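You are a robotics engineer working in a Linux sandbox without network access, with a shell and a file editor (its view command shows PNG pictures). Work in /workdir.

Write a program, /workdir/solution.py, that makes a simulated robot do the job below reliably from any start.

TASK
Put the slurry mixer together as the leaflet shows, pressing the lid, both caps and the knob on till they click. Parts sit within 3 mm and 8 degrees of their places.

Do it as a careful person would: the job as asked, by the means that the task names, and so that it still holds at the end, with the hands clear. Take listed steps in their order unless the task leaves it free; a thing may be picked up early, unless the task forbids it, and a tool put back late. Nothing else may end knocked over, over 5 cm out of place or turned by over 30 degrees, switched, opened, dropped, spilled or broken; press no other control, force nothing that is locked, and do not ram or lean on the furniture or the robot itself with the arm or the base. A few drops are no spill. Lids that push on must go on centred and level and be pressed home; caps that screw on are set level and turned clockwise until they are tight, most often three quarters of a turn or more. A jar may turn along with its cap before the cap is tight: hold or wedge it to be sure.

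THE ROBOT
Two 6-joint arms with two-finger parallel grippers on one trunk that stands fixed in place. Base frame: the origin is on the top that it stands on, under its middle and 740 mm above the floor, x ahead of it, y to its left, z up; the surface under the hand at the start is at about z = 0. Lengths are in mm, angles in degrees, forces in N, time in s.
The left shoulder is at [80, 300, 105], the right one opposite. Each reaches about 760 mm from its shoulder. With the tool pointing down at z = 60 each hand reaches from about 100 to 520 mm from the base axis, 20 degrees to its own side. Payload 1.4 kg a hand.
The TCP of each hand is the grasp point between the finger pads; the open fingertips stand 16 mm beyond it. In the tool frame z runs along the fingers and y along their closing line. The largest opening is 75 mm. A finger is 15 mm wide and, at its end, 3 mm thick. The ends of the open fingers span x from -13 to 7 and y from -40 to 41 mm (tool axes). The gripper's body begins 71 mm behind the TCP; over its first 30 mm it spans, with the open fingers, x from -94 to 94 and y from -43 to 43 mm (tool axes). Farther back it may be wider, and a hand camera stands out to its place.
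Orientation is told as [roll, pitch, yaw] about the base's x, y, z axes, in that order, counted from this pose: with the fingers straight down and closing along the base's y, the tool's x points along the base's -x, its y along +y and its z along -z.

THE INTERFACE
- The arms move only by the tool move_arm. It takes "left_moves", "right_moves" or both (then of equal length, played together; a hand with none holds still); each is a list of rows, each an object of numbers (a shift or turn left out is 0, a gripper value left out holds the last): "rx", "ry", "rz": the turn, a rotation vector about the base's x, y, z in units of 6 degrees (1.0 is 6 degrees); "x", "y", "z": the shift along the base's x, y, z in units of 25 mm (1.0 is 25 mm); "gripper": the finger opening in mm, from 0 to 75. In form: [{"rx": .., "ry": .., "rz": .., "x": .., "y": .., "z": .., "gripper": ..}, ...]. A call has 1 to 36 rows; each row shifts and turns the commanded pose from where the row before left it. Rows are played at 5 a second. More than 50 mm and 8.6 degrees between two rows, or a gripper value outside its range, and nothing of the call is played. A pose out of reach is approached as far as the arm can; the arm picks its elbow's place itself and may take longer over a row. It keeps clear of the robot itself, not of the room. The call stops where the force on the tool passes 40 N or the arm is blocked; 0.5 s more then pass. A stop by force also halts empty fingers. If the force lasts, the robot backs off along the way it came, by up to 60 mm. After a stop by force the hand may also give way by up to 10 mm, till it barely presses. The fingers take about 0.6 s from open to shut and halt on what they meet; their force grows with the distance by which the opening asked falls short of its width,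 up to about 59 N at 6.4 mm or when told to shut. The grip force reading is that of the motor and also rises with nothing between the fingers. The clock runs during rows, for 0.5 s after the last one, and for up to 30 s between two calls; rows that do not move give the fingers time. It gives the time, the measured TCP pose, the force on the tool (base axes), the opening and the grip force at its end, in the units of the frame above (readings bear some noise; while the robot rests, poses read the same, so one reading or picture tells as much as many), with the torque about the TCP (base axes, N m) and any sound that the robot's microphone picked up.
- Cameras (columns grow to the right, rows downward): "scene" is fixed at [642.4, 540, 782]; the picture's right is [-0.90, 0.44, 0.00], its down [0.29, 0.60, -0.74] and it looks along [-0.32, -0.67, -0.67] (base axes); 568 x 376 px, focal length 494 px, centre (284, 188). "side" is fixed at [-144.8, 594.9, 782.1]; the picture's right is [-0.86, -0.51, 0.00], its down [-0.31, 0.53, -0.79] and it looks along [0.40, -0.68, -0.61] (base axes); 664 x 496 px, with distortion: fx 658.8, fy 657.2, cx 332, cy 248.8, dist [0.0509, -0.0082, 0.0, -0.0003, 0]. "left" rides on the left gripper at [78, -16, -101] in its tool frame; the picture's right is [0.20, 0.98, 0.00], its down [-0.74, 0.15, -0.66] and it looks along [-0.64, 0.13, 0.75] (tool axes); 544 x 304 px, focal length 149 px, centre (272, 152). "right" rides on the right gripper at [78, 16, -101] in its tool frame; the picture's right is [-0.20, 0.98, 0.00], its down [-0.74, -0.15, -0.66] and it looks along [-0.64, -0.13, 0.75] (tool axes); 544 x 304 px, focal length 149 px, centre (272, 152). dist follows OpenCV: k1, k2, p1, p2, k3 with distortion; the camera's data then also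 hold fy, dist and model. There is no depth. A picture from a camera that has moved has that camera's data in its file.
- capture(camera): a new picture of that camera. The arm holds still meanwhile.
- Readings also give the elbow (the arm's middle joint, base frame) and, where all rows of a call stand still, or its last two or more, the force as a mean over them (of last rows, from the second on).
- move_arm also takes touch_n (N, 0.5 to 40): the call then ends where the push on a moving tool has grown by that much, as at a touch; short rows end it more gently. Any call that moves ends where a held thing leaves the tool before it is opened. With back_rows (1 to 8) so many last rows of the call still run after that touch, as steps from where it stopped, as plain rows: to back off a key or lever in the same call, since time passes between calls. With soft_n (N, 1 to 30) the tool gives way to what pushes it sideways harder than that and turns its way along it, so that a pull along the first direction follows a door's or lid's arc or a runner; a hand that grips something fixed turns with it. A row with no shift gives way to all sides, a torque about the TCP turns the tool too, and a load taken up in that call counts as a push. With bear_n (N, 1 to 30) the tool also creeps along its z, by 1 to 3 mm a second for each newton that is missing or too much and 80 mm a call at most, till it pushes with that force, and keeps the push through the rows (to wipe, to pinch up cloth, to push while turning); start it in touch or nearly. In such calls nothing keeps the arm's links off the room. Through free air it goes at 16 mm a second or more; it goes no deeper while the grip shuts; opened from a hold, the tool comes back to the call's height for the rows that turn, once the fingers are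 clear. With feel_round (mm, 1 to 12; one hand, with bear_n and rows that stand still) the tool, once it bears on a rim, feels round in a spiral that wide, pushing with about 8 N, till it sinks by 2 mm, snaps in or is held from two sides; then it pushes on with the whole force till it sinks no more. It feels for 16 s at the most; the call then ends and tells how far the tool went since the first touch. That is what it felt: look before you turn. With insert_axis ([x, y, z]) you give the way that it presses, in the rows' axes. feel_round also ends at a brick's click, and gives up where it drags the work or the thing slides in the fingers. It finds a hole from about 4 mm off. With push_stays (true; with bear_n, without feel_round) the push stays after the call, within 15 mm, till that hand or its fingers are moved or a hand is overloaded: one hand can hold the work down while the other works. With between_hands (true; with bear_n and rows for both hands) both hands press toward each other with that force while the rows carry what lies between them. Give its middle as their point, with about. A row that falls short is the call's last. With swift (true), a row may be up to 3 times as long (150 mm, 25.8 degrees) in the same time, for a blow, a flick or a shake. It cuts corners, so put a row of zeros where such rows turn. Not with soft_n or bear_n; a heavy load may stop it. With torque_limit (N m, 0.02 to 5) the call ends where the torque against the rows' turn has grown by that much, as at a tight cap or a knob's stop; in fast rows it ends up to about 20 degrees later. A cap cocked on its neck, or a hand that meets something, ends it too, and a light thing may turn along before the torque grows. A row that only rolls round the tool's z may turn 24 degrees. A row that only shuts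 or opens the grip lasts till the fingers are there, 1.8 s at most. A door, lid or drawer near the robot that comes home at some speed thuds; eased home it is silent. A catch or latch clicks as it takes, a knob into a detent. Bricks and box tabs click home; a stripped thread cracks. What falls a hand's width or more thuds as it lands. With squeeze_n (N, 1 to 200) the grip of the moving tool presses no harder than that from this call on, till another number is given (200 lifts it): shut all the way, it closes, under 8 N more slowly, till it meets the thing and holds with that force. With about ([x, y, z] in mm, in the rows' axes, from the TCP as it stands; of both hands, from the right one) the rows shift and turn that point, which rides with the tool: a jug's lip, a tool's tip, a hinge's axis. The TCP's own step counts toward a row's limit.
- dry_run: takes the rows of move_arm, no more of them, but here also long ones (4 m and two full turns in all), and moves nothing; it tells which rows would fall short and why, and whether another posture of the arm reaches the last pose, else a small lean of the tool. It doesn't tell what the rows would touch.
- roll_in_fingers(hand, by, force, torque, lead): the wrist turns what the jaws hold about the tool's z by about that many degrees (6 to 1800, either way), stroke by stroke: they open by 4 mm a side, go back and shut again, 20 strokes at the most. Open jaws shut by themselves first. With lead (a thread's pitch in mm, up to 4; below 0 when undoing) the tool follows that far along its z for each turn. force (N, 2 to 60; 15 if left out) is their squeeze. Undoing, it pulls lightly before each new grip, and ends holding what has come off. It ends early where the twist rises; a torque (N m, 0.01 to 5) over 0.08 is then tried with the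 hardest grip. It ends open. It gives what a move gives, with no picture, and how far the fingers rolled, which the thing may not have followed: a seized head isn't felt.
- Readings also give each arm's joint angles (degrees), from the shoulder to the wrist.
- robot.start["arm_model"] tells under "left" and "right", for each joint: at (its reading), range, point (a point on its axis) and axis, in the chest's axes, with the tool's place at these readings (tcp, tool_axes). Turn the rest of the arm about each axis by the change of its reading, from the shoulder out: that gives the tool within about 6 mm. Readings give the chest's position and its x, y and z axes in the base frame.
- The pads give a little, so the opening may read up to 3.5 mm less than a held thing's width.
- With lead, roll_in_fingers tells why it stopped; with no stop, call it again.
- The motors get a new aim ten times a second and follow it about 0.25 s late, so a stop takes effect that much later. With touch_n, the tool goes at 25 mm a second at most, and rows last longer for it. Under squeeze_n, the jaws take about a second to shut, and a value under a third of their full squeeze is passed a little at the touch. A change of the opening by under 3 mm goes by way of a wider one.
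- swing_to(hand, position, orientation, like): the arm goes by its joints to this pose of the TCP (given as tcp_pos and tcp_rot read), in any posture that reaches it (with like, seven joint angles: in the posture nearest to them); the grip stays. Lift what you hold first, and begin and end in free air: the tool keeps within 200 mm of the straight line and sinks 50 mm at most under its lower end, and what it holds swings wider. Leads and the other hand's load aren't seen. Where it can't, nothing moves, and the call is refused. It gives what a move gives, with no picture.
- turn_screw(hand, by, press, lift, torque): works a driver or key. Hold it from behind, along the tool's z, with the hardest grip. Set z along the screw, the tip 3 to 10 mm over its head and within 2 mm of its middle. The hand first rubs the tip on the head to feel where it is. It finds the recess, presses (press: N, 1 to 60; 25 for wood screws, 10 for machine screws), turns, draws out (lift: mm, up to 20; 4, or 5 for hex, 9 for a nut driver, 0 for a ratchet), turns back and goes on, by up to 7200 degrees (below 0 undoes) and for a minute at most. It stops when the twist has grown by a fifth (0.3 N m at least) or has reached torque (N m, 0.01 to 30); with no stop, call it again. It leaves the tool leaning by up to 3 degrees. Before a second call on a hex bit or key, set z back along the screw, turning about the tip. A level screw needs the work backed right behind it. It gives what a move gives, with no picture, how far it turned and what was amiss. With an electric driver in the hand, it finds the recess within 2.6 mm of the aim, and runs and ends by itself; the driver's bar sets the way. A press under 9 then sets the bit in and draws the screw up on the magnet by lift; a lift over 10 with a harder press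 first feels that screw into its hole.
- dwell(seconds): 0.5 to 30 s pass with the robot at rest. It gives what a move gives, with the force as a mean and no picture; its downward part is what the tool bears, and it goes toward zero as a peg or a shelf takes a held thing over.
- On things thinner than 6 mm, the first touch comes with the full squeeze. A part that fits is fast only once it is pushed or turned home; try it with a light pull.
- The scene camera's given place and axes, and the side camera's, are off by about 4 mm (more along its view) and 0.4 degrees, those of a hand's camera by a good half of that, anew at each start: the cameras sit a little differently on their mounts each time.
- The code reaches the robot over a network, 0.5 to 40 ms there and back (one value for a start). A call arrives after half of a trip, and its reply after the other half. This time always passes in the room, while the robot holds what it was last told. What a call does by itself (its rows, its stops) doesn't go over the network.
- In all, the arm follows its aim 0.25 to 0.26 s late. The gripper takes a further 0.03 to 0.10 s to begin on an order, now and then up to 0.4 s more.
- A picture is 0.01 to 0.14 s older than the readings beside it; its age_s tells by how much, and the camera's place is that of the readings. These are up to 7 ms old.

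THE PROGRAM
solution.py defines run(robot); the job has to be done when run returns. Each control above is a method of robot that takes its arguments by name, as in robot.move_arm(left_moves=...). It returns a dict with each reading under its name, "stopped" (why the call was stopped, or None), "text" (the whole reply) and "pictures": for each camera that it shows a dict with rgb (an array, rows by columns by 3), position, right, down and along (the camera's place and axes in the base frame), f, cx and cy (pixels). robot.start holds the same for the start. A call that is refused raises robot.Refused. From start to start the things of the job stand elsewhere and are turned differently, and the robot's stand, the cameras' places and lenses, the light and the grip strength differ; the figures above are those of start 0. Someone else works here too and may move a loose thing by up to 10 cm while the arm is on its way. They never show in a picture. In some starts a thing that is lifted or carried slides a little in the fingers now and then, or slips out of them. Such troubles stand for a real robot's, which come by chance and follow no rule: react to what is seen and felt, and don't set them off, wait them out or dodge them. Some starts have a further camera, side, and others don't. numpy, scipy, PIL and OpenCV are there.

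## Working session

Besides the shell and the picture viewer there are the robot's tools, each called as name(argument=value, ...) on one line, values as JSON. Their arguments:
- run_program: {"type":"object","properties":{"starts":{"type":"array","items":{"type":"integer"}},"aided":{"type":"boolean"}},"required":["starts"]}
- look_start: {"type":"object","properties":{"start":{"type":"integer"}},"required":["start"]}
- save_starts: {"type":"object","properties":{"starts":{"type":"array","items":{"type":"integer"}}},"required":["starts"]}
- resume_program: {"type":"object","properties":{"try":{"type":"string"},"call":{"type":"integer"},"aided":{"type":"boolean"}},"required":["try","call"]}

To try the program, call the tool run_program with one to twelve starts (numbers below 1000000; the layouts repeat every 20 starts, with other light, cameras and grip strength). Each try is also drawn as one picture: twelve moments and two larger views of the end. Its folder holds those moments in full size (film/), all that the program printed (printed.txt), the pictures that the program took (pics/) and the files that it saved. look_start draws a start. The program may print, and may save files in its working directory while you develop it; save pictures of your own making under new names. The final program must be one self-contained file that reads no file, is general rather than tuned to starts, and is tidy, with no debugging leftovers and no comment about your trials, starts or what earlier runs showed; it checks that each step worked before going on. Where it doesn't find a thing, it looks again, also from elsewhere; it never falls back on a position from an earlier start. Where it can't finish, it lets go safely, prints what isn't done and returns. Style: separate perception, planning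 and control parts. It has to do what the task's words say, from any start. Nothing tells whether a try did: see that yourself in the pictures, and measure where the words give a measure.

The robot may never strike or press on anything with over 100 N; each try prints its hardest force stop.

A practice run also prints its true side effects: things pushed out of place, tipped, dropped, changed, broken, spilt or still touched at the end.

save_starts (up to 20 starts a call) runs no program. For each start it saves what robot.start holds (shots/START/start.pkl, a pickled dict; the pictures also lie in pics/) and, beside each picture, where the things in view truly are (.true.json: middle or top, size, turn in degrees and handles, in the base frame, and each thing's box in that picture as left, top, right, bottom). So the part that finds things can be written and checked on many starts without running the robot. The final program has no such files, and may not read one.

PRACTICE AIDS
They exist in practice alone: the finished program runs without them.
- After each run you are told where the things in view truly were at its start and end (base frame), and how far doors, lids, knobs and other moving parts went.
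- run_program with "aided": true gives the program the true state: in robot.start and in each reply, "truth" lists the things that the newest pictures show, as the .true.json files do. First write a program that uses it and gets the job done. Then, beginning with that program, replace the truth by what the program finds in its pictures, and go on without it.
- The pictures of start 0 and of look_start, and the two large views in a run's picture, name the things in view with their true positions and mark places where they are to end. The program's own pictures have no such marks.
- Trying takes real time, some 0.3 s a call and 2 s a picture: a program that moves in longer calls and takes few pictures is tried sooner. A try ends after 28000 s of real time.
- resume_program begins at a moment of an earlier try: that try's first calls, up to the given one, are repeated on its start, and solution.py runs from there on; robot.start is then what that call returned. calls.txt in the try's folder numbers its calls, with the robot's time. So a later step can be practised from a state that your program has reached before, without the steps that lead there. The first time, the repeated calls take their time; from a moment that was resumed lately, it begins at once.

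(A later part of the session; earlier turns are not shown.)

```bash
cd /workdir && cat m/a_geom.py m/d_view.py
```

```text
"""Puts the slurry mixer together.

The right hand fetches and fits the parts while the left hand's camera watches from the side.
The arms' readings are off by millimetres, so the program first measures those errors on the
parts themselves, and it lines up and checks every step by sight.
"""

import itertools
import re
from collections import namedtuple
from dataclasses import make_dataclass

import cv2
import numpy as np
from scipy.spatial import ConvexHull
from scipy.spatial.distance import cdist
from scipy.spatial.transform import Rotation


class Setback(Exception):
    """A step did not work out, and has to be looked at and tried again."""


class Lost(Setback):
    """A thing is not where it was thought to be."""


class Stuck(Exception):
    """The job cannot be finished."""


# ======================================================================
# Geometry. Poses are 4 x 4 matrices, lengths are mm, angles degrees.
# ======================================================================

UP = np.array([0.0, 0.0, 1.0])
FINGERS_DOWN = np.diag([-1.0, 1.0, -1.0])
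norm = np.linalg.norm


def unit(v):
    return v / (norm(v, axis=-1, keepdims=True) + 1e-12)


def wrap(angle, period=360.0):
    return (angle + period / 2) % period - period / 2


def bearing(v):
    return np.degrees(np.arctan2(v[..., 1], v[..., 0]))


def heading(angle):
    angle = np.radians(angle)
    return np.stack([np.cos(angle), np.sin(angle), 0 * angle], -1)


def rot(vector):
    """Rotation matrices of rotation vectors."""
    vector = np.radians(np.asarray(vector, float))
    if vector.ndim == 1:
        return cv2.Rodrigues(vector)[0]
    return Rotation.from_rotvec(vector.reshape(-1, 3)).as_matrix().reshape(vector.shape + (3,))


def pose(position=(0, 0, 0), rotation=np.eye(3)):
    result = np.zeros(np.broadcast_shapes(np.shape(position)[:-1], rotation.shape[:-2]) + (4, 4))
    result[..., :3, :3], result[..., :3, 3], result[..., 3, 3] = rotation, position, 1
    return result


def upright(position, yaw=0.0):
    return pose(position, rot(np.multiply.outer(yaw, UP)))


def turned(yaw):
    return upright((0, 0, 0), yaw)


def hand_pose(position, yaw, tilt):
    """Fingers closing on a level line, and pointing ahead by tilt from straight down."""
    return upright(position, yaw) @ pose(rotation=rot(np.multiply.outer(tilt, [0, -1, 0])) @ FINGERS_DOWN)


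def inverse(frame):
    return np.linalg.inv(frame)


def apply(frame, points):
    points = np.asarray(points, float)
    shift = frame[..., :3, 3] if points.ndim == 1 else frame[..., None, :3, 3]
    return points @ np.swapaxes(frame[..., :3, :3], -1, -2) + shift


def twist(six):
    """Pose made of a shift and a rotation vector."""
    six = np.asarray(six, float)
    return pose(six[..., :3], rot(six[..., 3:]))


def difference(start, end):
    """The shift and the rotation vector, in base axes, that lead from one pose to another."""
    turn = Rotation.from_matrix(end[..., :3, :3] @ np.swapaxes(start[..., :3, :3], -1, -2))
    return np.concatenate([end[..., :3, 3] - start[..., :3, 3], np.degrees(turn.as_rotvec())], -1)


def between(start, end, shares):
    steps = np.multiply.outer(shares, difference(start, end))
    return pose(start[:3, 3] + steps[..., :3], rot(steps[..., 3:]) @ start[:3, :3])


def shifted(frame, by):
    return pose(frame[..., :3, 3] + by, frame[..., :3, :3])


def raised(frame, by):
    return shifted(frame, np.multiply.outer(by, UP))


def yaw_of(frame):
    return bearing(frame[..., :3, 0])


def lean_of(frame):
    return np.degrees(np.arccos(np.clip(frame[..., 2, 2], -1, 1)))


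# ======================================================================
# Perception: pictures, and fitting shapes to their edges
# ======================================================================

WORK_AREA = np.array([(30.0, -520.0), (570.0, 230.0)])      # corners of the table part that is searched


class Thing:
    """A part and its pose: origin, then a small unknown shift, then the way it lies there."""

    def __init__(self, kind):
        self.kind, self.shape = kind, kind.shape
        self.fallen = False     # whether it may have tumbled and has not been seen upright since
        self.put(np.eye(4), np.zeros(6))

    def put(self, origin, sigma, parent=None, lie=np.eye(4)):
        turn_shows = bool(self.kind.period) or abs(lie[2, 2]) < 0.99
        self.origin, self.parent, self.lie = origin, parent, lie
        self.shift = Unknown(np.multiply(sigma, [1, 1, 1, 1, 1, turn_shows]))
        return self

    def place(self):
        """What it takes to put the thing back where it now is."""
        return self.origin @ twist(self.shift.value), self.shift.sigma, self.parent, self.lie

    def loosen(self, sigma=None):
        """Take the present estimate as the expected pose, from which it may have moved by sigma."""
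        sigma = self.shift.sigma if sigma is None else sigma
        return self.put(self.origin @ twist(self.shift.value), sigma, self.parent, self.lie)

    def local(self, shift=None):
        return self.origin @ twist(self.shift.value if shift is None else shift) @ self.lie

    def frame(self, shift=None):
        return self.parent.frame() @ self.local(shift) if self.parent else self.local(shift)

    def unknowns(self):
        return [self.shift] + (self.parent.unknowns() if self.parent else [])

    def rests_on(self, other):
        return other.shift in self.unknowns()

    def extent(self):
        return apply(self.frame(), self.shape.samples[:, :3])

    @property
    def position(self):
        return self.frame()[:3, 3]


def on_table(shift, turn):
    return [shift, shift, 0, 0, 0, turn]


def sample(image, uv):
    """Bilinear samples of an image at an array of pixel places; zero outside it."""
    if not uv.size:
        return np.zeros(uv.shape[:-1] + image.shape[2:], np.float32)
    flat = np.ascontiguousarray(uv, np.float32).reshape(-1, uv.shape[-2], 2)
    return cv2.remap(image, flat, None, cv2.INTER_LINEAR).reshape(uv.shape[:-1] + image.shape[2:])


def slopes(rgb):
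    smooth = cv2.GaussianBlur(rgb, (0, 0), 0.5)
    return cv2.Scharr(smooth, cv2.CV_32F, 1, 0) / 32, cv2.Scharr(smooth, cv2.CV_32F, 0, 1) / 32


def grain_of(slope_x, slope_y, faint):
    """Edge directions as double-angle vectors: of length one on clear edges, zero on plain ground."""
    mean = np.full((1, 3), 1 / 3)
    xx, yy, xy = (cv2.transform(p, mean) for p in (slope_x ** 2, slope_y ** 2, slope_x * slope_y))
    return np.dstack([xx - yy, 2 * xy]) / (xx + yy + faint ** 2)[..., None]


def doubled(normals):
    x, y = normals[..., 0], normals[..., 1]
    return np.stack([x * x - y * y, 2 * x * y], -1)


class View:
    """One picture of a hand's camera."""

    def __init__(self, arm, picture, other_arm):
        self.arm, self.posture = arm, arm.posture
        self.hands = [(hand_shape(a.opening), a.posture) for a in (arm, other_arm)]
        self.rgb = np.asarray(picture["rgb"]).astype(np.float32)
        self.size = np.array(self.rgb.shape[1::-1])
        self.focal = picture["f"]
        self.centre = np.array([picture["cx"], picture["cy"]]) - 0.5
        self.slope_x, self.slope_y = slopes(self.rgb)
        self.grain = grain_of(self.slope_x, self.slope_y, 5.0)
        self.open = self._beside_hand()
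        self.hsv = cv2.cvtColor(self.rgb / self._table_colour(), cv2.COLOR_RGB2HSV)

    def _beside_hand(self):
        mask = np.ones(self.rgb.shape[:2], np.float32)
        for *_, corners in self.hands[0][0].solids:
            uv = self.project(apply(self.posture.frame(), corners)).clip(-9999, 9999)
            cv2.fillConvexPoly(mask, cv2.convexHull(uv.astype(np.int32)), 0.0)
        return cv2.erode(mask, np.ones((7, 7)), borderValue=0)

    def _table_colour(self):
        spots = np.stack(np.meshgrid(*np.linspace(*WORK_AREA, 60)[8:-8].T, 0), -1).reshape(-1, 3)
        uv = self.project(spots)
        colours = sample(self.rgb, uv[sample(self.open, uv) > 0.99])
        if len(colours) < 50:
            colours = self.rgb[self.open > 0][::50]
        greyest = np.argsort(np.ptp(colours, axis=1) / (colours.max(1) + 1))[:len(colours) * 3 // 4]
        return np.median(colours[greyest], 0).clip(1)

    def frame(self):
        return self.posture.frame() @ self.arm.mount @ twist(self.arm.mount_error.value)

    def unknowns(self):
        return self.posture.unknowns()

    def pixels(self, points):
        """Pixel places of points that are given in the camera's frame."""
        return points[..., :2] / np.maximum(points[..., 2:], 0.01) * self.focal + self.centre

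    def project(self, points):
        return self.pixels(apply(inverse(self.frame()), points))

    def on_level(self, uv, z):
        """Where the rays of pixels meet a level plane, and how far off that is along the view."""
        camera = self.frame()
        rays = np.c_[(uv - self.centre) / self.focal, np.ones(len(uv))] @ camera[:3, :3].T
        depth = (z - camera[2, 3]) / np.minimum(rays[:, 2], -1e-6)
        return camera[:3, 3] + rays * depth[:, None], depth

    def painted(self, paint):
        low, high = zip(*paint)
        return cv2.inRange(self.hsv, np.array(low, float), np.array(high, float)).astype(np.float32) / 255

    def shows(self, points, things=()):
        """Which points are in the picture and not behind a hand or one of these things."""
        camera = self.frame()
        uv = self.pixels(apply(inverse(camera), points))
        shown = np.all((uv > 3) & (uv < self.size - 4), -1)
        for shape, link, margin in [(t.shape, t, -0.35) for t in things] + [(*h, 1.0) for h in self.hands]:
            if shown.any():
                into = inverse(link.frame())
                shown[shown] = ~shape.hides(apply(into, points[shown]), apply(into, camera[:3, 3]), margin)
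        return shown

    def outline(self, thing, others=()):
        """A thing's visible edge points, in its own frame, and their normals in the picture."""
        frame = thing.frame()
        seen = inverse(self.frame()) @ frame
        eye = inverse(seen)[:3, 3]
        points, along, keep = thing.shape.edges_from(eye)
        keep &= abs(np.sum(along * unit(points - eye), 1)) < 0.99
        near = [t for t in others if t is not thing and norm((t.position - frame[:3, 3])[:2]) < 130]
        keep[keep] = self.shows(apply(frame, points[keep]), [thing] + near)
        points, along = points[keep], along[keep]
        step = self.pixels(apply(seen, points + 0.1 * along)) - self.pixels(apply(seen, points))
        return points, unit(step[:, ::-1] * [1, -1])

    def nearest_edges(self, uv, normals, reach):
        """For each point, the likeliest edge along its normal, and how clear that edge is."""
        steps = np.arange(-reach - 0.5, reach + 0.51, 0.5)
        across = normals[:, None]
        at = uv[:, None] + steps[:, None] * across
        slope = sample(self.slope_x, at) * across[..., :1] + sample(self.slope_y, at) * across[..., 1:]
        profile = cv2.GaussianBlur(np.sqrt(np.mean(slope ** 2, -1)), (3, 1), 0.8)
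        before, middle, after = profile[:, :-2], profile[:, 1:-1], profile[:, 2:]
        peaks = (middle > before) & (middle >= after)
        merit = peaks * np.sqrt(middle) * np.exp(-0.5 * (steps[1:-1] / (0.7 * reach)) ** 2)
        best = (np.arange(len(uv)), merit.argmax(1))
        bend = np.minimum(before[best] + after[best] - 2 * middle[best], -1e-6)
        offset = steps[1:-1][best[1]] + 0.25 * np.clip((before[best] - after[best]) / bend, -1, 1)
        strength = middle[best] * peaks[best]
        return uv + offset[:, None] * normals, strength ** 2 / (strength ** 2 + 5.0 ** 2)

    def detail(self, points):
        """Pixels per millimetre at these points."""
        return self.focal / apply(inverse(self.frame()), points)[..., 2].clip(100)


# Points of a thing, and the pixels at which they were seen. Only the distance along the normal counts.
Sighting = namedtuple("Sighting", "view thing points pixels normals weights")


def sensitivity(link, free):
    """How a thing or a camera moves (shift and turn about the base's origin) per sigma of each unknown."""
    back, own, columns = inverse(link.frame()), link.unknowns(), []
    for unknown in free:
        for k, sigma in enumerate(unknown.sigma):
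            moved = np.eye(4)
            if unknown in own:
                unknown.value[k] += 1e-3 * sigma
                moved = link.frame() @ back
                unknown.value[k] -= 1e-3 * sigma
            columns.append([*moved[:3, 3], moved[2, 1], moved[0, 2], moved[1, 0]])
    return np.array(columns).T / 1e-3


def solve(sightings, free, tolerance):
    """Robust least squares: set the free unknowns so that the sightings agree."""
    links = {link for s in sightings for link in (s.view, s.thing)}
    moves = {link: sensitivity(link, free) for link in links}
    for _ in range(4):
        frames = {link: link.frame() for link in links}
        pull = -np.concatenate([u.value / u.sigma for u in free])
        stiffness = np.eye(len(pull))
        for s in sightings:
            points = apply(frames[s.thing], s.points)
            seen = apply(inverse(frames[s.view]), points)
            miss = np.sum((s.pixels - s.view.pixels(seen)) * s.normals, 1)
            rows = np.c_[s.normals, -np.sum(s.normals * seen[:, :2], 1) / seen[:, 2]]
            rows = rows * s.view.focal / seen[:, 2:] @ frames[s.view][:3, :3].T
            rows = np.c_[rows, np.cross(points, rows)]
            weighted = rows.T * s.weights / (1 + (miss / tolerance) ** 2) ** 2
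            relative = moves[s.thing] - moves[s.view]
            stiffness += relative.T @ (weighted @ rows) @ relative
            pull += relative.T @ (weighted @ miss)
        step = np.linalg.solve(stiffness, pull)
        for unknown, part in zip(free, np.split(step, np.cumsum([len(u.sigma) for u in free]))):
            unknown.value += part * unknown.sigma


def adjust(views, things, free, others=(), reaches=(2.5, 2.0, 1.5)):
    """Draw the outlines of things onto the edges in the pictures."""
    for reach in reaches:
        sightings = []
        for view, thing in itertools.product(views, things):
            points, normals = view.outline(thing, {*things, *others})
            if len(points) >= 5:
                placed = apply(thing.frame(), points)
                pixels, clear = view.nearest_edges(view.project(placed), normals, reach)
                weights = 4 * clear * view.detail(placed).clip(max=1) ** 2
                sightings.append(Sighting(view, thing, points, pixels, normals, weights))
        solve(sightings, free, reach / 2.5)


def edge_match(views, thing, outlines, shifts):
    """How well a thing's outlines lie on edges, for a stack of shifts: from 0 (chance) to 1."""
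    frames, total, count = thing.frame(shifts), 0.0, 3.0
    for view, (points, normals) in zip(views, outlines):
        if len(points):
            weights = view.detail(apply(frames[0], points)) ** 2
            grain = sample(view.grain, view.pixels(apply(inverse(view.frame()) @ frames, points)))
            total = total + grain.reshape(len(frames), -1) @ (doubled(normals) * weights[:, None]).ravel()
            count += weights.sum()
    return np.zeros(len(frames)) + total / count


def paint_match(views, thing, shifts, others=()):
    """The share of a thing's core that shows its paint, for a stack of shifts."""
    cores, total, count = apply(thing.frame(shifts), thing.kind.core), 0.03, 0.05
    for view in views:
        weights = view.shows(cores[0], [t for t in others if t is not thing]) * view.detail(cores[0]) ** 2
        if weights.any():
            total = total + sample(view.painted(thing.kind.paint), view.project(cores)) @ weights
            count += weights.sum()
    return np.zeros(len(cores)) + total / count


def presence(views, thing, others):
    """How well a thing's outlines lie on edges where it is now thought to be."""
    return edge_match(views, thing, [view.outline(thing, others) for view in views], thing.shift.value[None])[0]


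def likeness(views, thing, others=(), shifts=None):
    """How much the pictures look as if the thing were there."""
    stack = thing.shift.value[None] if shifts is None else shifts
    edges = edge_match(views, thing, [view.outline(thing, others) for view in views], stack)
    scores = edges * (0.25 + 0.75 * np.minimum(paint_match(views, thing, stack, others) / 0.7, 1))
    return scores[0] if shifts is None else scores


def close_in(unknown, rate, count):
    """Try values all over an unknown's range, closing in on that which is rated best."""
    random = np.random.default_rng(0)
    best = np.array([unknown.value, np.zeros(6)])
    for spread in (1.0, 0.5, 0.25, 0.1):
        tries = best[random.integers(len(best), size=count)]
        tries = np.r_[best, tries + random.normal(size=(count, 6)) * unknown.sigma * spread]
        scores = rate(tries) - 0.004 * np.sum((tries / unknown.sigma) ** 2, 1)
        best = tries[np.argsort(-scores)[:8]]
        unknown.value = best[0].copy()


def search(views, thing, others=(), count=400):
    close_in(thing.shift, lambda shifts: likeness(views, thing, others, shifts), count)


def realign(views, things, unknown, others):
    """Search for the value of an unknown that moves many outlines at once."""
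    outlines = [(view, thing, *view.outline(thing, others)) for view in views for thing in things]

    def pixels():
        return np.concatenate([view.project(apply(thing.frame(), points)) for view, thing, points, _ in outlines])

    before, uv, moves = unknown.value, pixels(), []
    for nudge in 0.01 * np.eye(6):
        unknown.value = before + nudge
        moves.append((pixels() - uv) / 0.01)
    weights = np.concatenate([v.detail(apply(t.frame(), points)) ** 2 for v, t, points, _ in outlines])
    grains = doubled(np.concatenate([normals for *_, normals in outlines])) * weights[:, None] / (weights.sum() + 3)
    seen_in = np.repeat([views.index(view) for view, *_ in outlines], [len(points) for _, _, points, _ in outlines])

    def rate(values):
        at = uv + np.tensordot(values - before, moves, 1)
        return sum(np.tensordot(sample(view.grain, at[:, seen_in == k]), grains[seen_in == k], 2)
                   for k, view in enumerate(views))

    unknown.value = before
    close_in(unknown, rate, 300)


def fit(views, thing, others=(), count=400):
    """Find a thing near where it is expected, and tell how well it then matches."""
    search(views, thing, others, count)
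    adjust(views, [thing], [thing.shift], others, (2.0, 1.5))
    return likeness(views, thing, others)
```

```bash
cd /workdir && grep -n "grasp\|no way\|SETBACK\|SAVE" runs/034_start7700/notes.txt | sed 's/  */ /g' | cut -c1-200
```

```text
13:44 SAVE 0 cpu 58
14:44 SAVE 0 cpu 64
15:44 grasp shaft 36.34 True tilt 50 [ 47. 22. 86. 29. 121. 30.] [ 8. -35. 133. 54. 47. -54.]
79:98 SAVE 1 cpu 71
80:98 grasp beater 22.37 True tilt 25 [ 76. -10. 134. 29. 90. 0.] [ 34. -26. 138. 42. 90. -2.]
129:139 SAVE 2 cpu 80
130:139 grasp spacer 18.89 True tilt 35 [46. 48. 64. 31. 87. -6.] [ 48. -30. 139. 44. 116. 42.]
195:192 SETBACK it does not go on
198:203 grasp spacer 21.36 True tilt 20 [ 75. -3. 131. 31. 88. -7.] [ 36. -21. 131. 49. 94. 9.]
235:236 SAVE 3 cpu 103
236:236 grasp beater 20.01 True tilt 20 [ 46. 30. 86. 45. 82. -26.] [ 35. -21. 124. 55. 92. 3.]
240:239 SETBACK it is not where it was
250:270 grasp beater 20.40 True tilt 20 [ 57. 20. 100. 39. 85. -16.] [ 35. -21. 124. 55. 92. 3.]
286:302 SAVE 4 cpu 116
287:302 grasp lid 41.20 True tilt 25 [ 6. 9. 116. 40. 71. -54.] [ 36. -26. 122. 57. 94. 6.]
337:345 SAVE 5 cpu 127
338:345 grasp spout cap 41.26 True tilt 25 [ -3. 22. 104. 28. 90. -3.] [ 47. -29. 124. 61. 101. 24.]
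380:382 SAVE 6 cpu 136
381:382 grasp bush 36.38 True tilt 25 [ 23. 21. 102. 31. 91. 1.] [ 28. -22. 117. 65. 75. -39.]
433:425 SAVE 7 cpu 146
434:425 grasp crank 26.15 False tilt 15 [ 35. 25. 95. 55. 77. -74.] [ 77. 8. 117. 56. 105. 100.]
446:442 grasp crank 47.31 True tilt 25 [ 7. -2. 130. 28. 82. -21.] [ 26. -31. 118. 67. 90. -4.]
487:476 SAVE 8 cpu 159
488:476 grasp shaft cap 39.43 True tilt 25 [12. 25. 98. 30. 90. -3.] [ 34. -24. 113. 65. 90. -3.]
529:512 SAVE 9 cpu 167
530:512 grasp knob 45.23 True tilt 25 [ 57. -1. 129. 26. 89. -2.] [ 26. -31. 116. 69. 90. -2.]
```

```bash
cd /workdir && sed -n 78,130p runs/033_start7700/calls.txt | tr '\n' ';'; echo; tail -30 runs/033_start7700/calls.txt | tr '\n' ';'; grep -c dry_run runs/033_start7700/calls.txt; cat m/c_build.py | sed -n 1,200p
```

```text
78 224.9 s dry_run;79 230.8 s move_arm;80 233.8 s move_arm;81 236.6 s move_arm;82 239.6 s move_arm;83 239.7 s dry_run;84 245.4 s move_arm;85 248.6 s move_arm;86 248.6 s capture;87 254.6 s move_arm;88 254.7 s capture;89 258.4 s move_arm;90 258.5 s capture;91 263.1 s move_arm;92 263.2 s capture;93 266.9 s move_arm;94 267.0 s capture;95 271.7 s move_arm;96 271.8 s capture;97 276.3 s move_arm;98 276.4 s capture;99 281.2 s move_arm;100 281.2 s capture;101 285.2 s move_arm;102 285.2 s capture;103 290.8 s move_arm;104 290.8 s capture;105 295.5 s move_arm;106 295.5 s capture;107 300.1 s move_arm;108 300.1 s capture;109 304.1 s move_arm;110 304.1 s capture;111 309.9 s move_arm;112 319.2 s move_arm;113 321.9 s move_arm;114 324.7 s move_arm;115 327.8 s move_arm;116 327.9 s capture;117 333.9 s move_arm;118 333.9 s capture;119 337.7 s move_arm;120 337.7 s capture;121 342.4 s move_arm;122 342.4 s capture;123 346.2 s move_arm;124 346.2 s capture;125 351.0 s move_arm;126 351.0 s capture;127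 355.6 s move_arm;128 355.6 s capture;129 360.4 s move_arm;130 360.4 s capture;
173 477.7 s move_arm;174 480.4 s move_arm;175 483.6 s move_arm;176 483.6 s capture;177 489.6 s move_arm;178 489.6 s capture;179 493.4 s move_arm;180 493.4 s capture;181 498.0 s move_arm;182 498.1 s capture;183 501.8 s move_arm;184 501.9 s capture;185 506.6 s move_arm;186 506.7 s capture;187 511.2 s move_arm;188 511.3 s capture;189 516.0 s move_arm;190 516.1 s capture;191 520.0 s move_arm;192 520.1 s capture;193 525.6 s move_arm;194 525.7 s capture;195 530.3 s move_arm;196 530.3 s capture;197 534.9 s move_arm;198 534.9 s capture;199 538.9 s move_arm;200 538.9 s capture;201 544.7 s move_arm;202 552.7 s move_arm;5
# ======================================================================
# Models: the robot
# ======================================================================

JOINTS = [0, 1, 3, 4, 5, 6]     # the readings list a seventh joint that these arms do not have
# Cuts through a finger in the tool's frame: z, least x, greatest x, thickness.
FINGER = np.array([(15, -4, 5, 2.5), (-8, -24, 7, 7), (-36, -46, 7, 18), (-50, -63, 7, 23),
                   (-63, -76, 7, 23)], float)
PAD = np.array([-2.0, 0.0, 10.0])       # where the fingertips hold a part


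def hand_shape(opening):
    """What a hand hides from a camera."""
    hand = Shape()
    for side, cuts in itertools.product((1, -1), (FINGER[:2], FINGER[1:])):
        hand.solid([(x, side * (opening / 2 + y), z)
                    for z, back, front, thick in cuts for x in (back, front) for y in (0, thick)])
    hand.solid(list(itertools.product((-94, 6), (-43, 43), (-92, -63))))
    return hand.prism(30 * heading(np.arange(0, 360, 30)) - (44, 0, 0), -140, -92)


def hand_balls(opening, lens):
    """Balls (x, y, z, radius) in the tool's frame that fill a hand and its camera."""
    balls = []
    for z in (14, 10, 5, -1, -8, -17, -27, -39, -50, -60):
        back, front, thick = (np.interp(-z, -FINGER[:, 0], FINGER[:, k]) for k in (1, 2, 3))
        r = max(thick / 2, 2)
        for side in (1, -1):
            balls += [(x, side * (opening / 2 + r), z, r + 0.3) for x in np.linspace(back + r, front - r, 5)]
            balls += [(x, side * (opening / 2 + thick - 2), z, 4) for x in (back + 2, front - 2) if thick > 7]
    balls += [(x, y, -77, 17) for x in (-80, -56, -32, -8) for y in (-30, 0, 30)]
    balls += [(x, y, z, 4) for x in np.linspace(-92, 4, 5) for y in (-41, 41) for z in (-66, -90)]
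    balls += [(-44, 0, z, 32) for z in (-110, -140, -175)]
    camera = lens + (7, 0, -8)
    balls += [(*(camera + share * ((-44, 0, -128) - camera)), 8) for share in (0.2, 0.35, 0.5, 0.65)]
    return np.array(balls + [(*camera, 18)], float)


class Kinematics:
    """An arm as its motors see it. Joint angles and poses may come in stacks."""

    SQUARE = np.array([0, 0, 90, 90, 90, 0.0])      # upper arm upright, forearm level, fingers down
    STRETCHED = 24.0                                # the elbow is not opened beyond this

    def __init__(self, start, side):
        model, chest = start["arm_model"][side], np.round(start["chest position"])
        self.limits = np.array(model["range"], float)[JOINTS]
        self.limits[2, 0] = self.STRETCHED
        self.zero = np.array(model["at"])[JOINTS]
        self.points = np.array(model["point"])[JOINTS] + chest
        self.axes = unit(np.array(model["axis"])[JOINTS])
        square = self.links(self.SQUARE)
        self.zero = self.SQUARE
        self.tool = pose(apply(square[5], model["tcp"] + chest), FINGERS_DOWN)
        self.axes = np.array([link[:3, :3] @ axis for link, axis in zip(square, self.axes)]).round()
        self.points = np.array([apply(link, point) for link, point in zip(square, self.points)]).round()
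        self.points[4:] = (*self.points[3, :2], self.points[4, 2])
        self.foot = self.points[0] * (1, 1, 0)

    def links(self, q):
        """How each of the six links has moved from the reference posture."""
        turns = rot((np.asarray(q, float) - self.zero)[..., None] * self.axes)
        links = pose(self.points - np.einsum("...jab,jb->...ja", turns, self.points), turns)
        for j in range(1, 6):
            links[..., j, :, :] = links[..., j - 1, :, :] @ links[..., j, :, :]
        return links

    def forward(self, q):
        return self.links(q)[..., 5, :, :] @ self.tool

    def backward(self, tool):
        """Joint angles with the elbow up; beyond the limits where the pose is out of reach."""
        shoulder, elbow, fore, wrist = self.points[1:5] - self.foot
        at = apply(tool, apply(inverse(self.tool), self.points[4])) - self.foot
        swing = bearing(at)
        m = rot(np.multiply.outer(-swing, UP)) @ tool[..., :3, :3] @ FINGERS_DOWN
        pitch = np.arctan2(m[..., 0, 2], m[..., 2, 2])
        lean, roll = -np.arcsin(m[..., 1, 2].clip(-1, 1)), np.arctan2(m[..., 1, 0], m[..., 1, 1])
        out = norm(at[..., :2], axis=-1) - shoulder[0] + norm(fore - wrist) * np.sin(pitch)
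        up = at[..., 2] - shoulder[2] + norm(fore - wrist) * np.cos(pitch)
        a, b, c = norm(elbow - shoulder), norm(fore - elbow), np.hypot(out, up)
        lift = np.arctan2(out, up) - np.arccos(np.clip((a * a + c * c - b * b) / (2 * a * c), -1, 1))
        bend = np.arccos(np.clip((c * c - a * a - b * b) / (2 * a * b), -1, 1)) - np.arccos((fore - elbow)[2] / b)
        turns = np.stack([np.radians(swing), lift, bend, pitch - lift - bend, lean, roll], -1)
        return self.zero + np.degrees(turns) * self.axes.sum(1)

    def room(self, q):
        """Degrees to the nearest joint limit."""
        return np.minimum(q - self.limits[:, 0], self.limits[:, 1] - q).min(-1)

    def within(self, q, room):
        """The nearest posture that leaves this room to all joint limits."""
        return np.clip(q, self.limits[:, 0] + room, self.limits[:, 1] - room)

    def loads(self, q):
        """The links' weight on shoulder, elbow and wrist, in units of about that on a level forearm."""
        pitch = np.radians(np.cumsum((q - self.SQUARE)[..., 1:4], -1))
        hand = -0.4 * np.sin(pitch[..., 2])
        fore = hand + np.cos(pitch[..., 1] - 0.24)
        return np.stack([fore + 1.6 * np.sin(pitch[..., 0]), fore, hand], -1)

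    def levers(self, q, point):
        """How a point that rides on the hand moves with each joint, in mm per radian."""
        links = self.links(q)
        return np.array([np.cross(link[:3, :3] @ axis, point - apply(link, at))
                         for link, axis, at in zip(links, self.axes, self.points)])


class Unknown:
    """Numbers to be estimated, each expected within its sigma of zero."""

    def __init__(self, sigma):
        self.sigma = np.maximum(np.array(sigma, float), 1e-3)
        self.value = np.zeros(len(self.sigma))


class ArmModel:
    """Where an arm truly is, given its readings and what pictures have told of their errors."""

    def __init__(self, start, side):
        self.side = side
        self.kinematics = Kinematics(start, side)
        self.base_error = Unknown([7, 7, 7, 1.3, 1.3, 1.3])
        self.joint_error = Unknown([1.5] * 6)
        self.sag = Unknown([0.5] * 3)
        self.mount_error = Unknown([2, 2, 2, 0.3, 0.3, 0.3])
        self.errors = [self.base_error, self.joint_error, self.sag, self.mount_error]
        self.drift = Unknown([3, 3, 3, 0.6, 0.6, 0.6])      # what the model misses where the hand now is
        self.posture = None
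        self.read(start)
        self.mount = inverse(self.kinematics.forward(self.q)) @ camera_pose(start["pictures"][side])

    @property
    def q(self):
        return self.posture.q

    @property
    def opening(self):
        return self.posture.opening

    def read(self, reply):
        turn = Rotation.from_euler("xyz", reply[self.side + "_tcp_rot"], degrees=True).as_matrix()
        q = self.kinematics.backward(pose(reply[self.side + "_tcp_pos"], turn @ FINGERS_DOWN))
        self.posture = Posture(self, q, reply[self.side + "_gripper_width"])

    def read_picture(self, picture):
        q = self.kinematics.backward(camera_pose(picture) @ inverse(self.mount))
        self.posture = Posture(self, q, self.opening)

    def frame(self):
        return self.posture.frame()

    def unknowns(self):
        return self.posture.unknowns()

    def _base(self):
        foot = pose(self.kinematics.foot)
        return foot @ twist(self.base_error.value) @ inverse(foot)

    def _slip(self, q):
        """True minus read joint angles: a fixed part, and the give under the links' weight."""
        slip = np.zeros(np.shape(q)) + self.joint_error.value
        slip[..., 1:4] += self.kinematics.loads(q) * (1, 1, 3) * self.sag.value
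        return slip

    def links(self, q):
        return self._base() @ self.kinematics.links(q + self._slip(q))

    def pose_at(self, q):
        return self.links(q)[..., 5, :, :] @ self.kinematics.tool @ twist(self.drift.value)

    def joints_for(self, tool):
        q = self.kinematics.backward(inverse(self._base()) @ tool @ inverse(twist(self.drift.value)))
        return q - self._slip(q - self._slip(q))


class Posture:
    """A hand at one moment. The joints have some play that the readings do not show."""

    def __init__(self, arm, q, opening):
        self.arm, self.q, self.opening = arm, q, opening
        self.play = Unknown([0.15, 0.04, 0.05, 0.1, 0.15, 0.1])

    def frame(self):
        return self.arm.pose_at(self.q + self.play.value)

    def unknowns(self):
        return self.arm.errors + [self.arm.drift, self.play]


def camera_pose(picture):
    axes = np.array([picture[k] for k in ("right", "down", "along")], float).T
    return pose(picture["position"], Rotation.from_matrix(axes).as_matrix())
```

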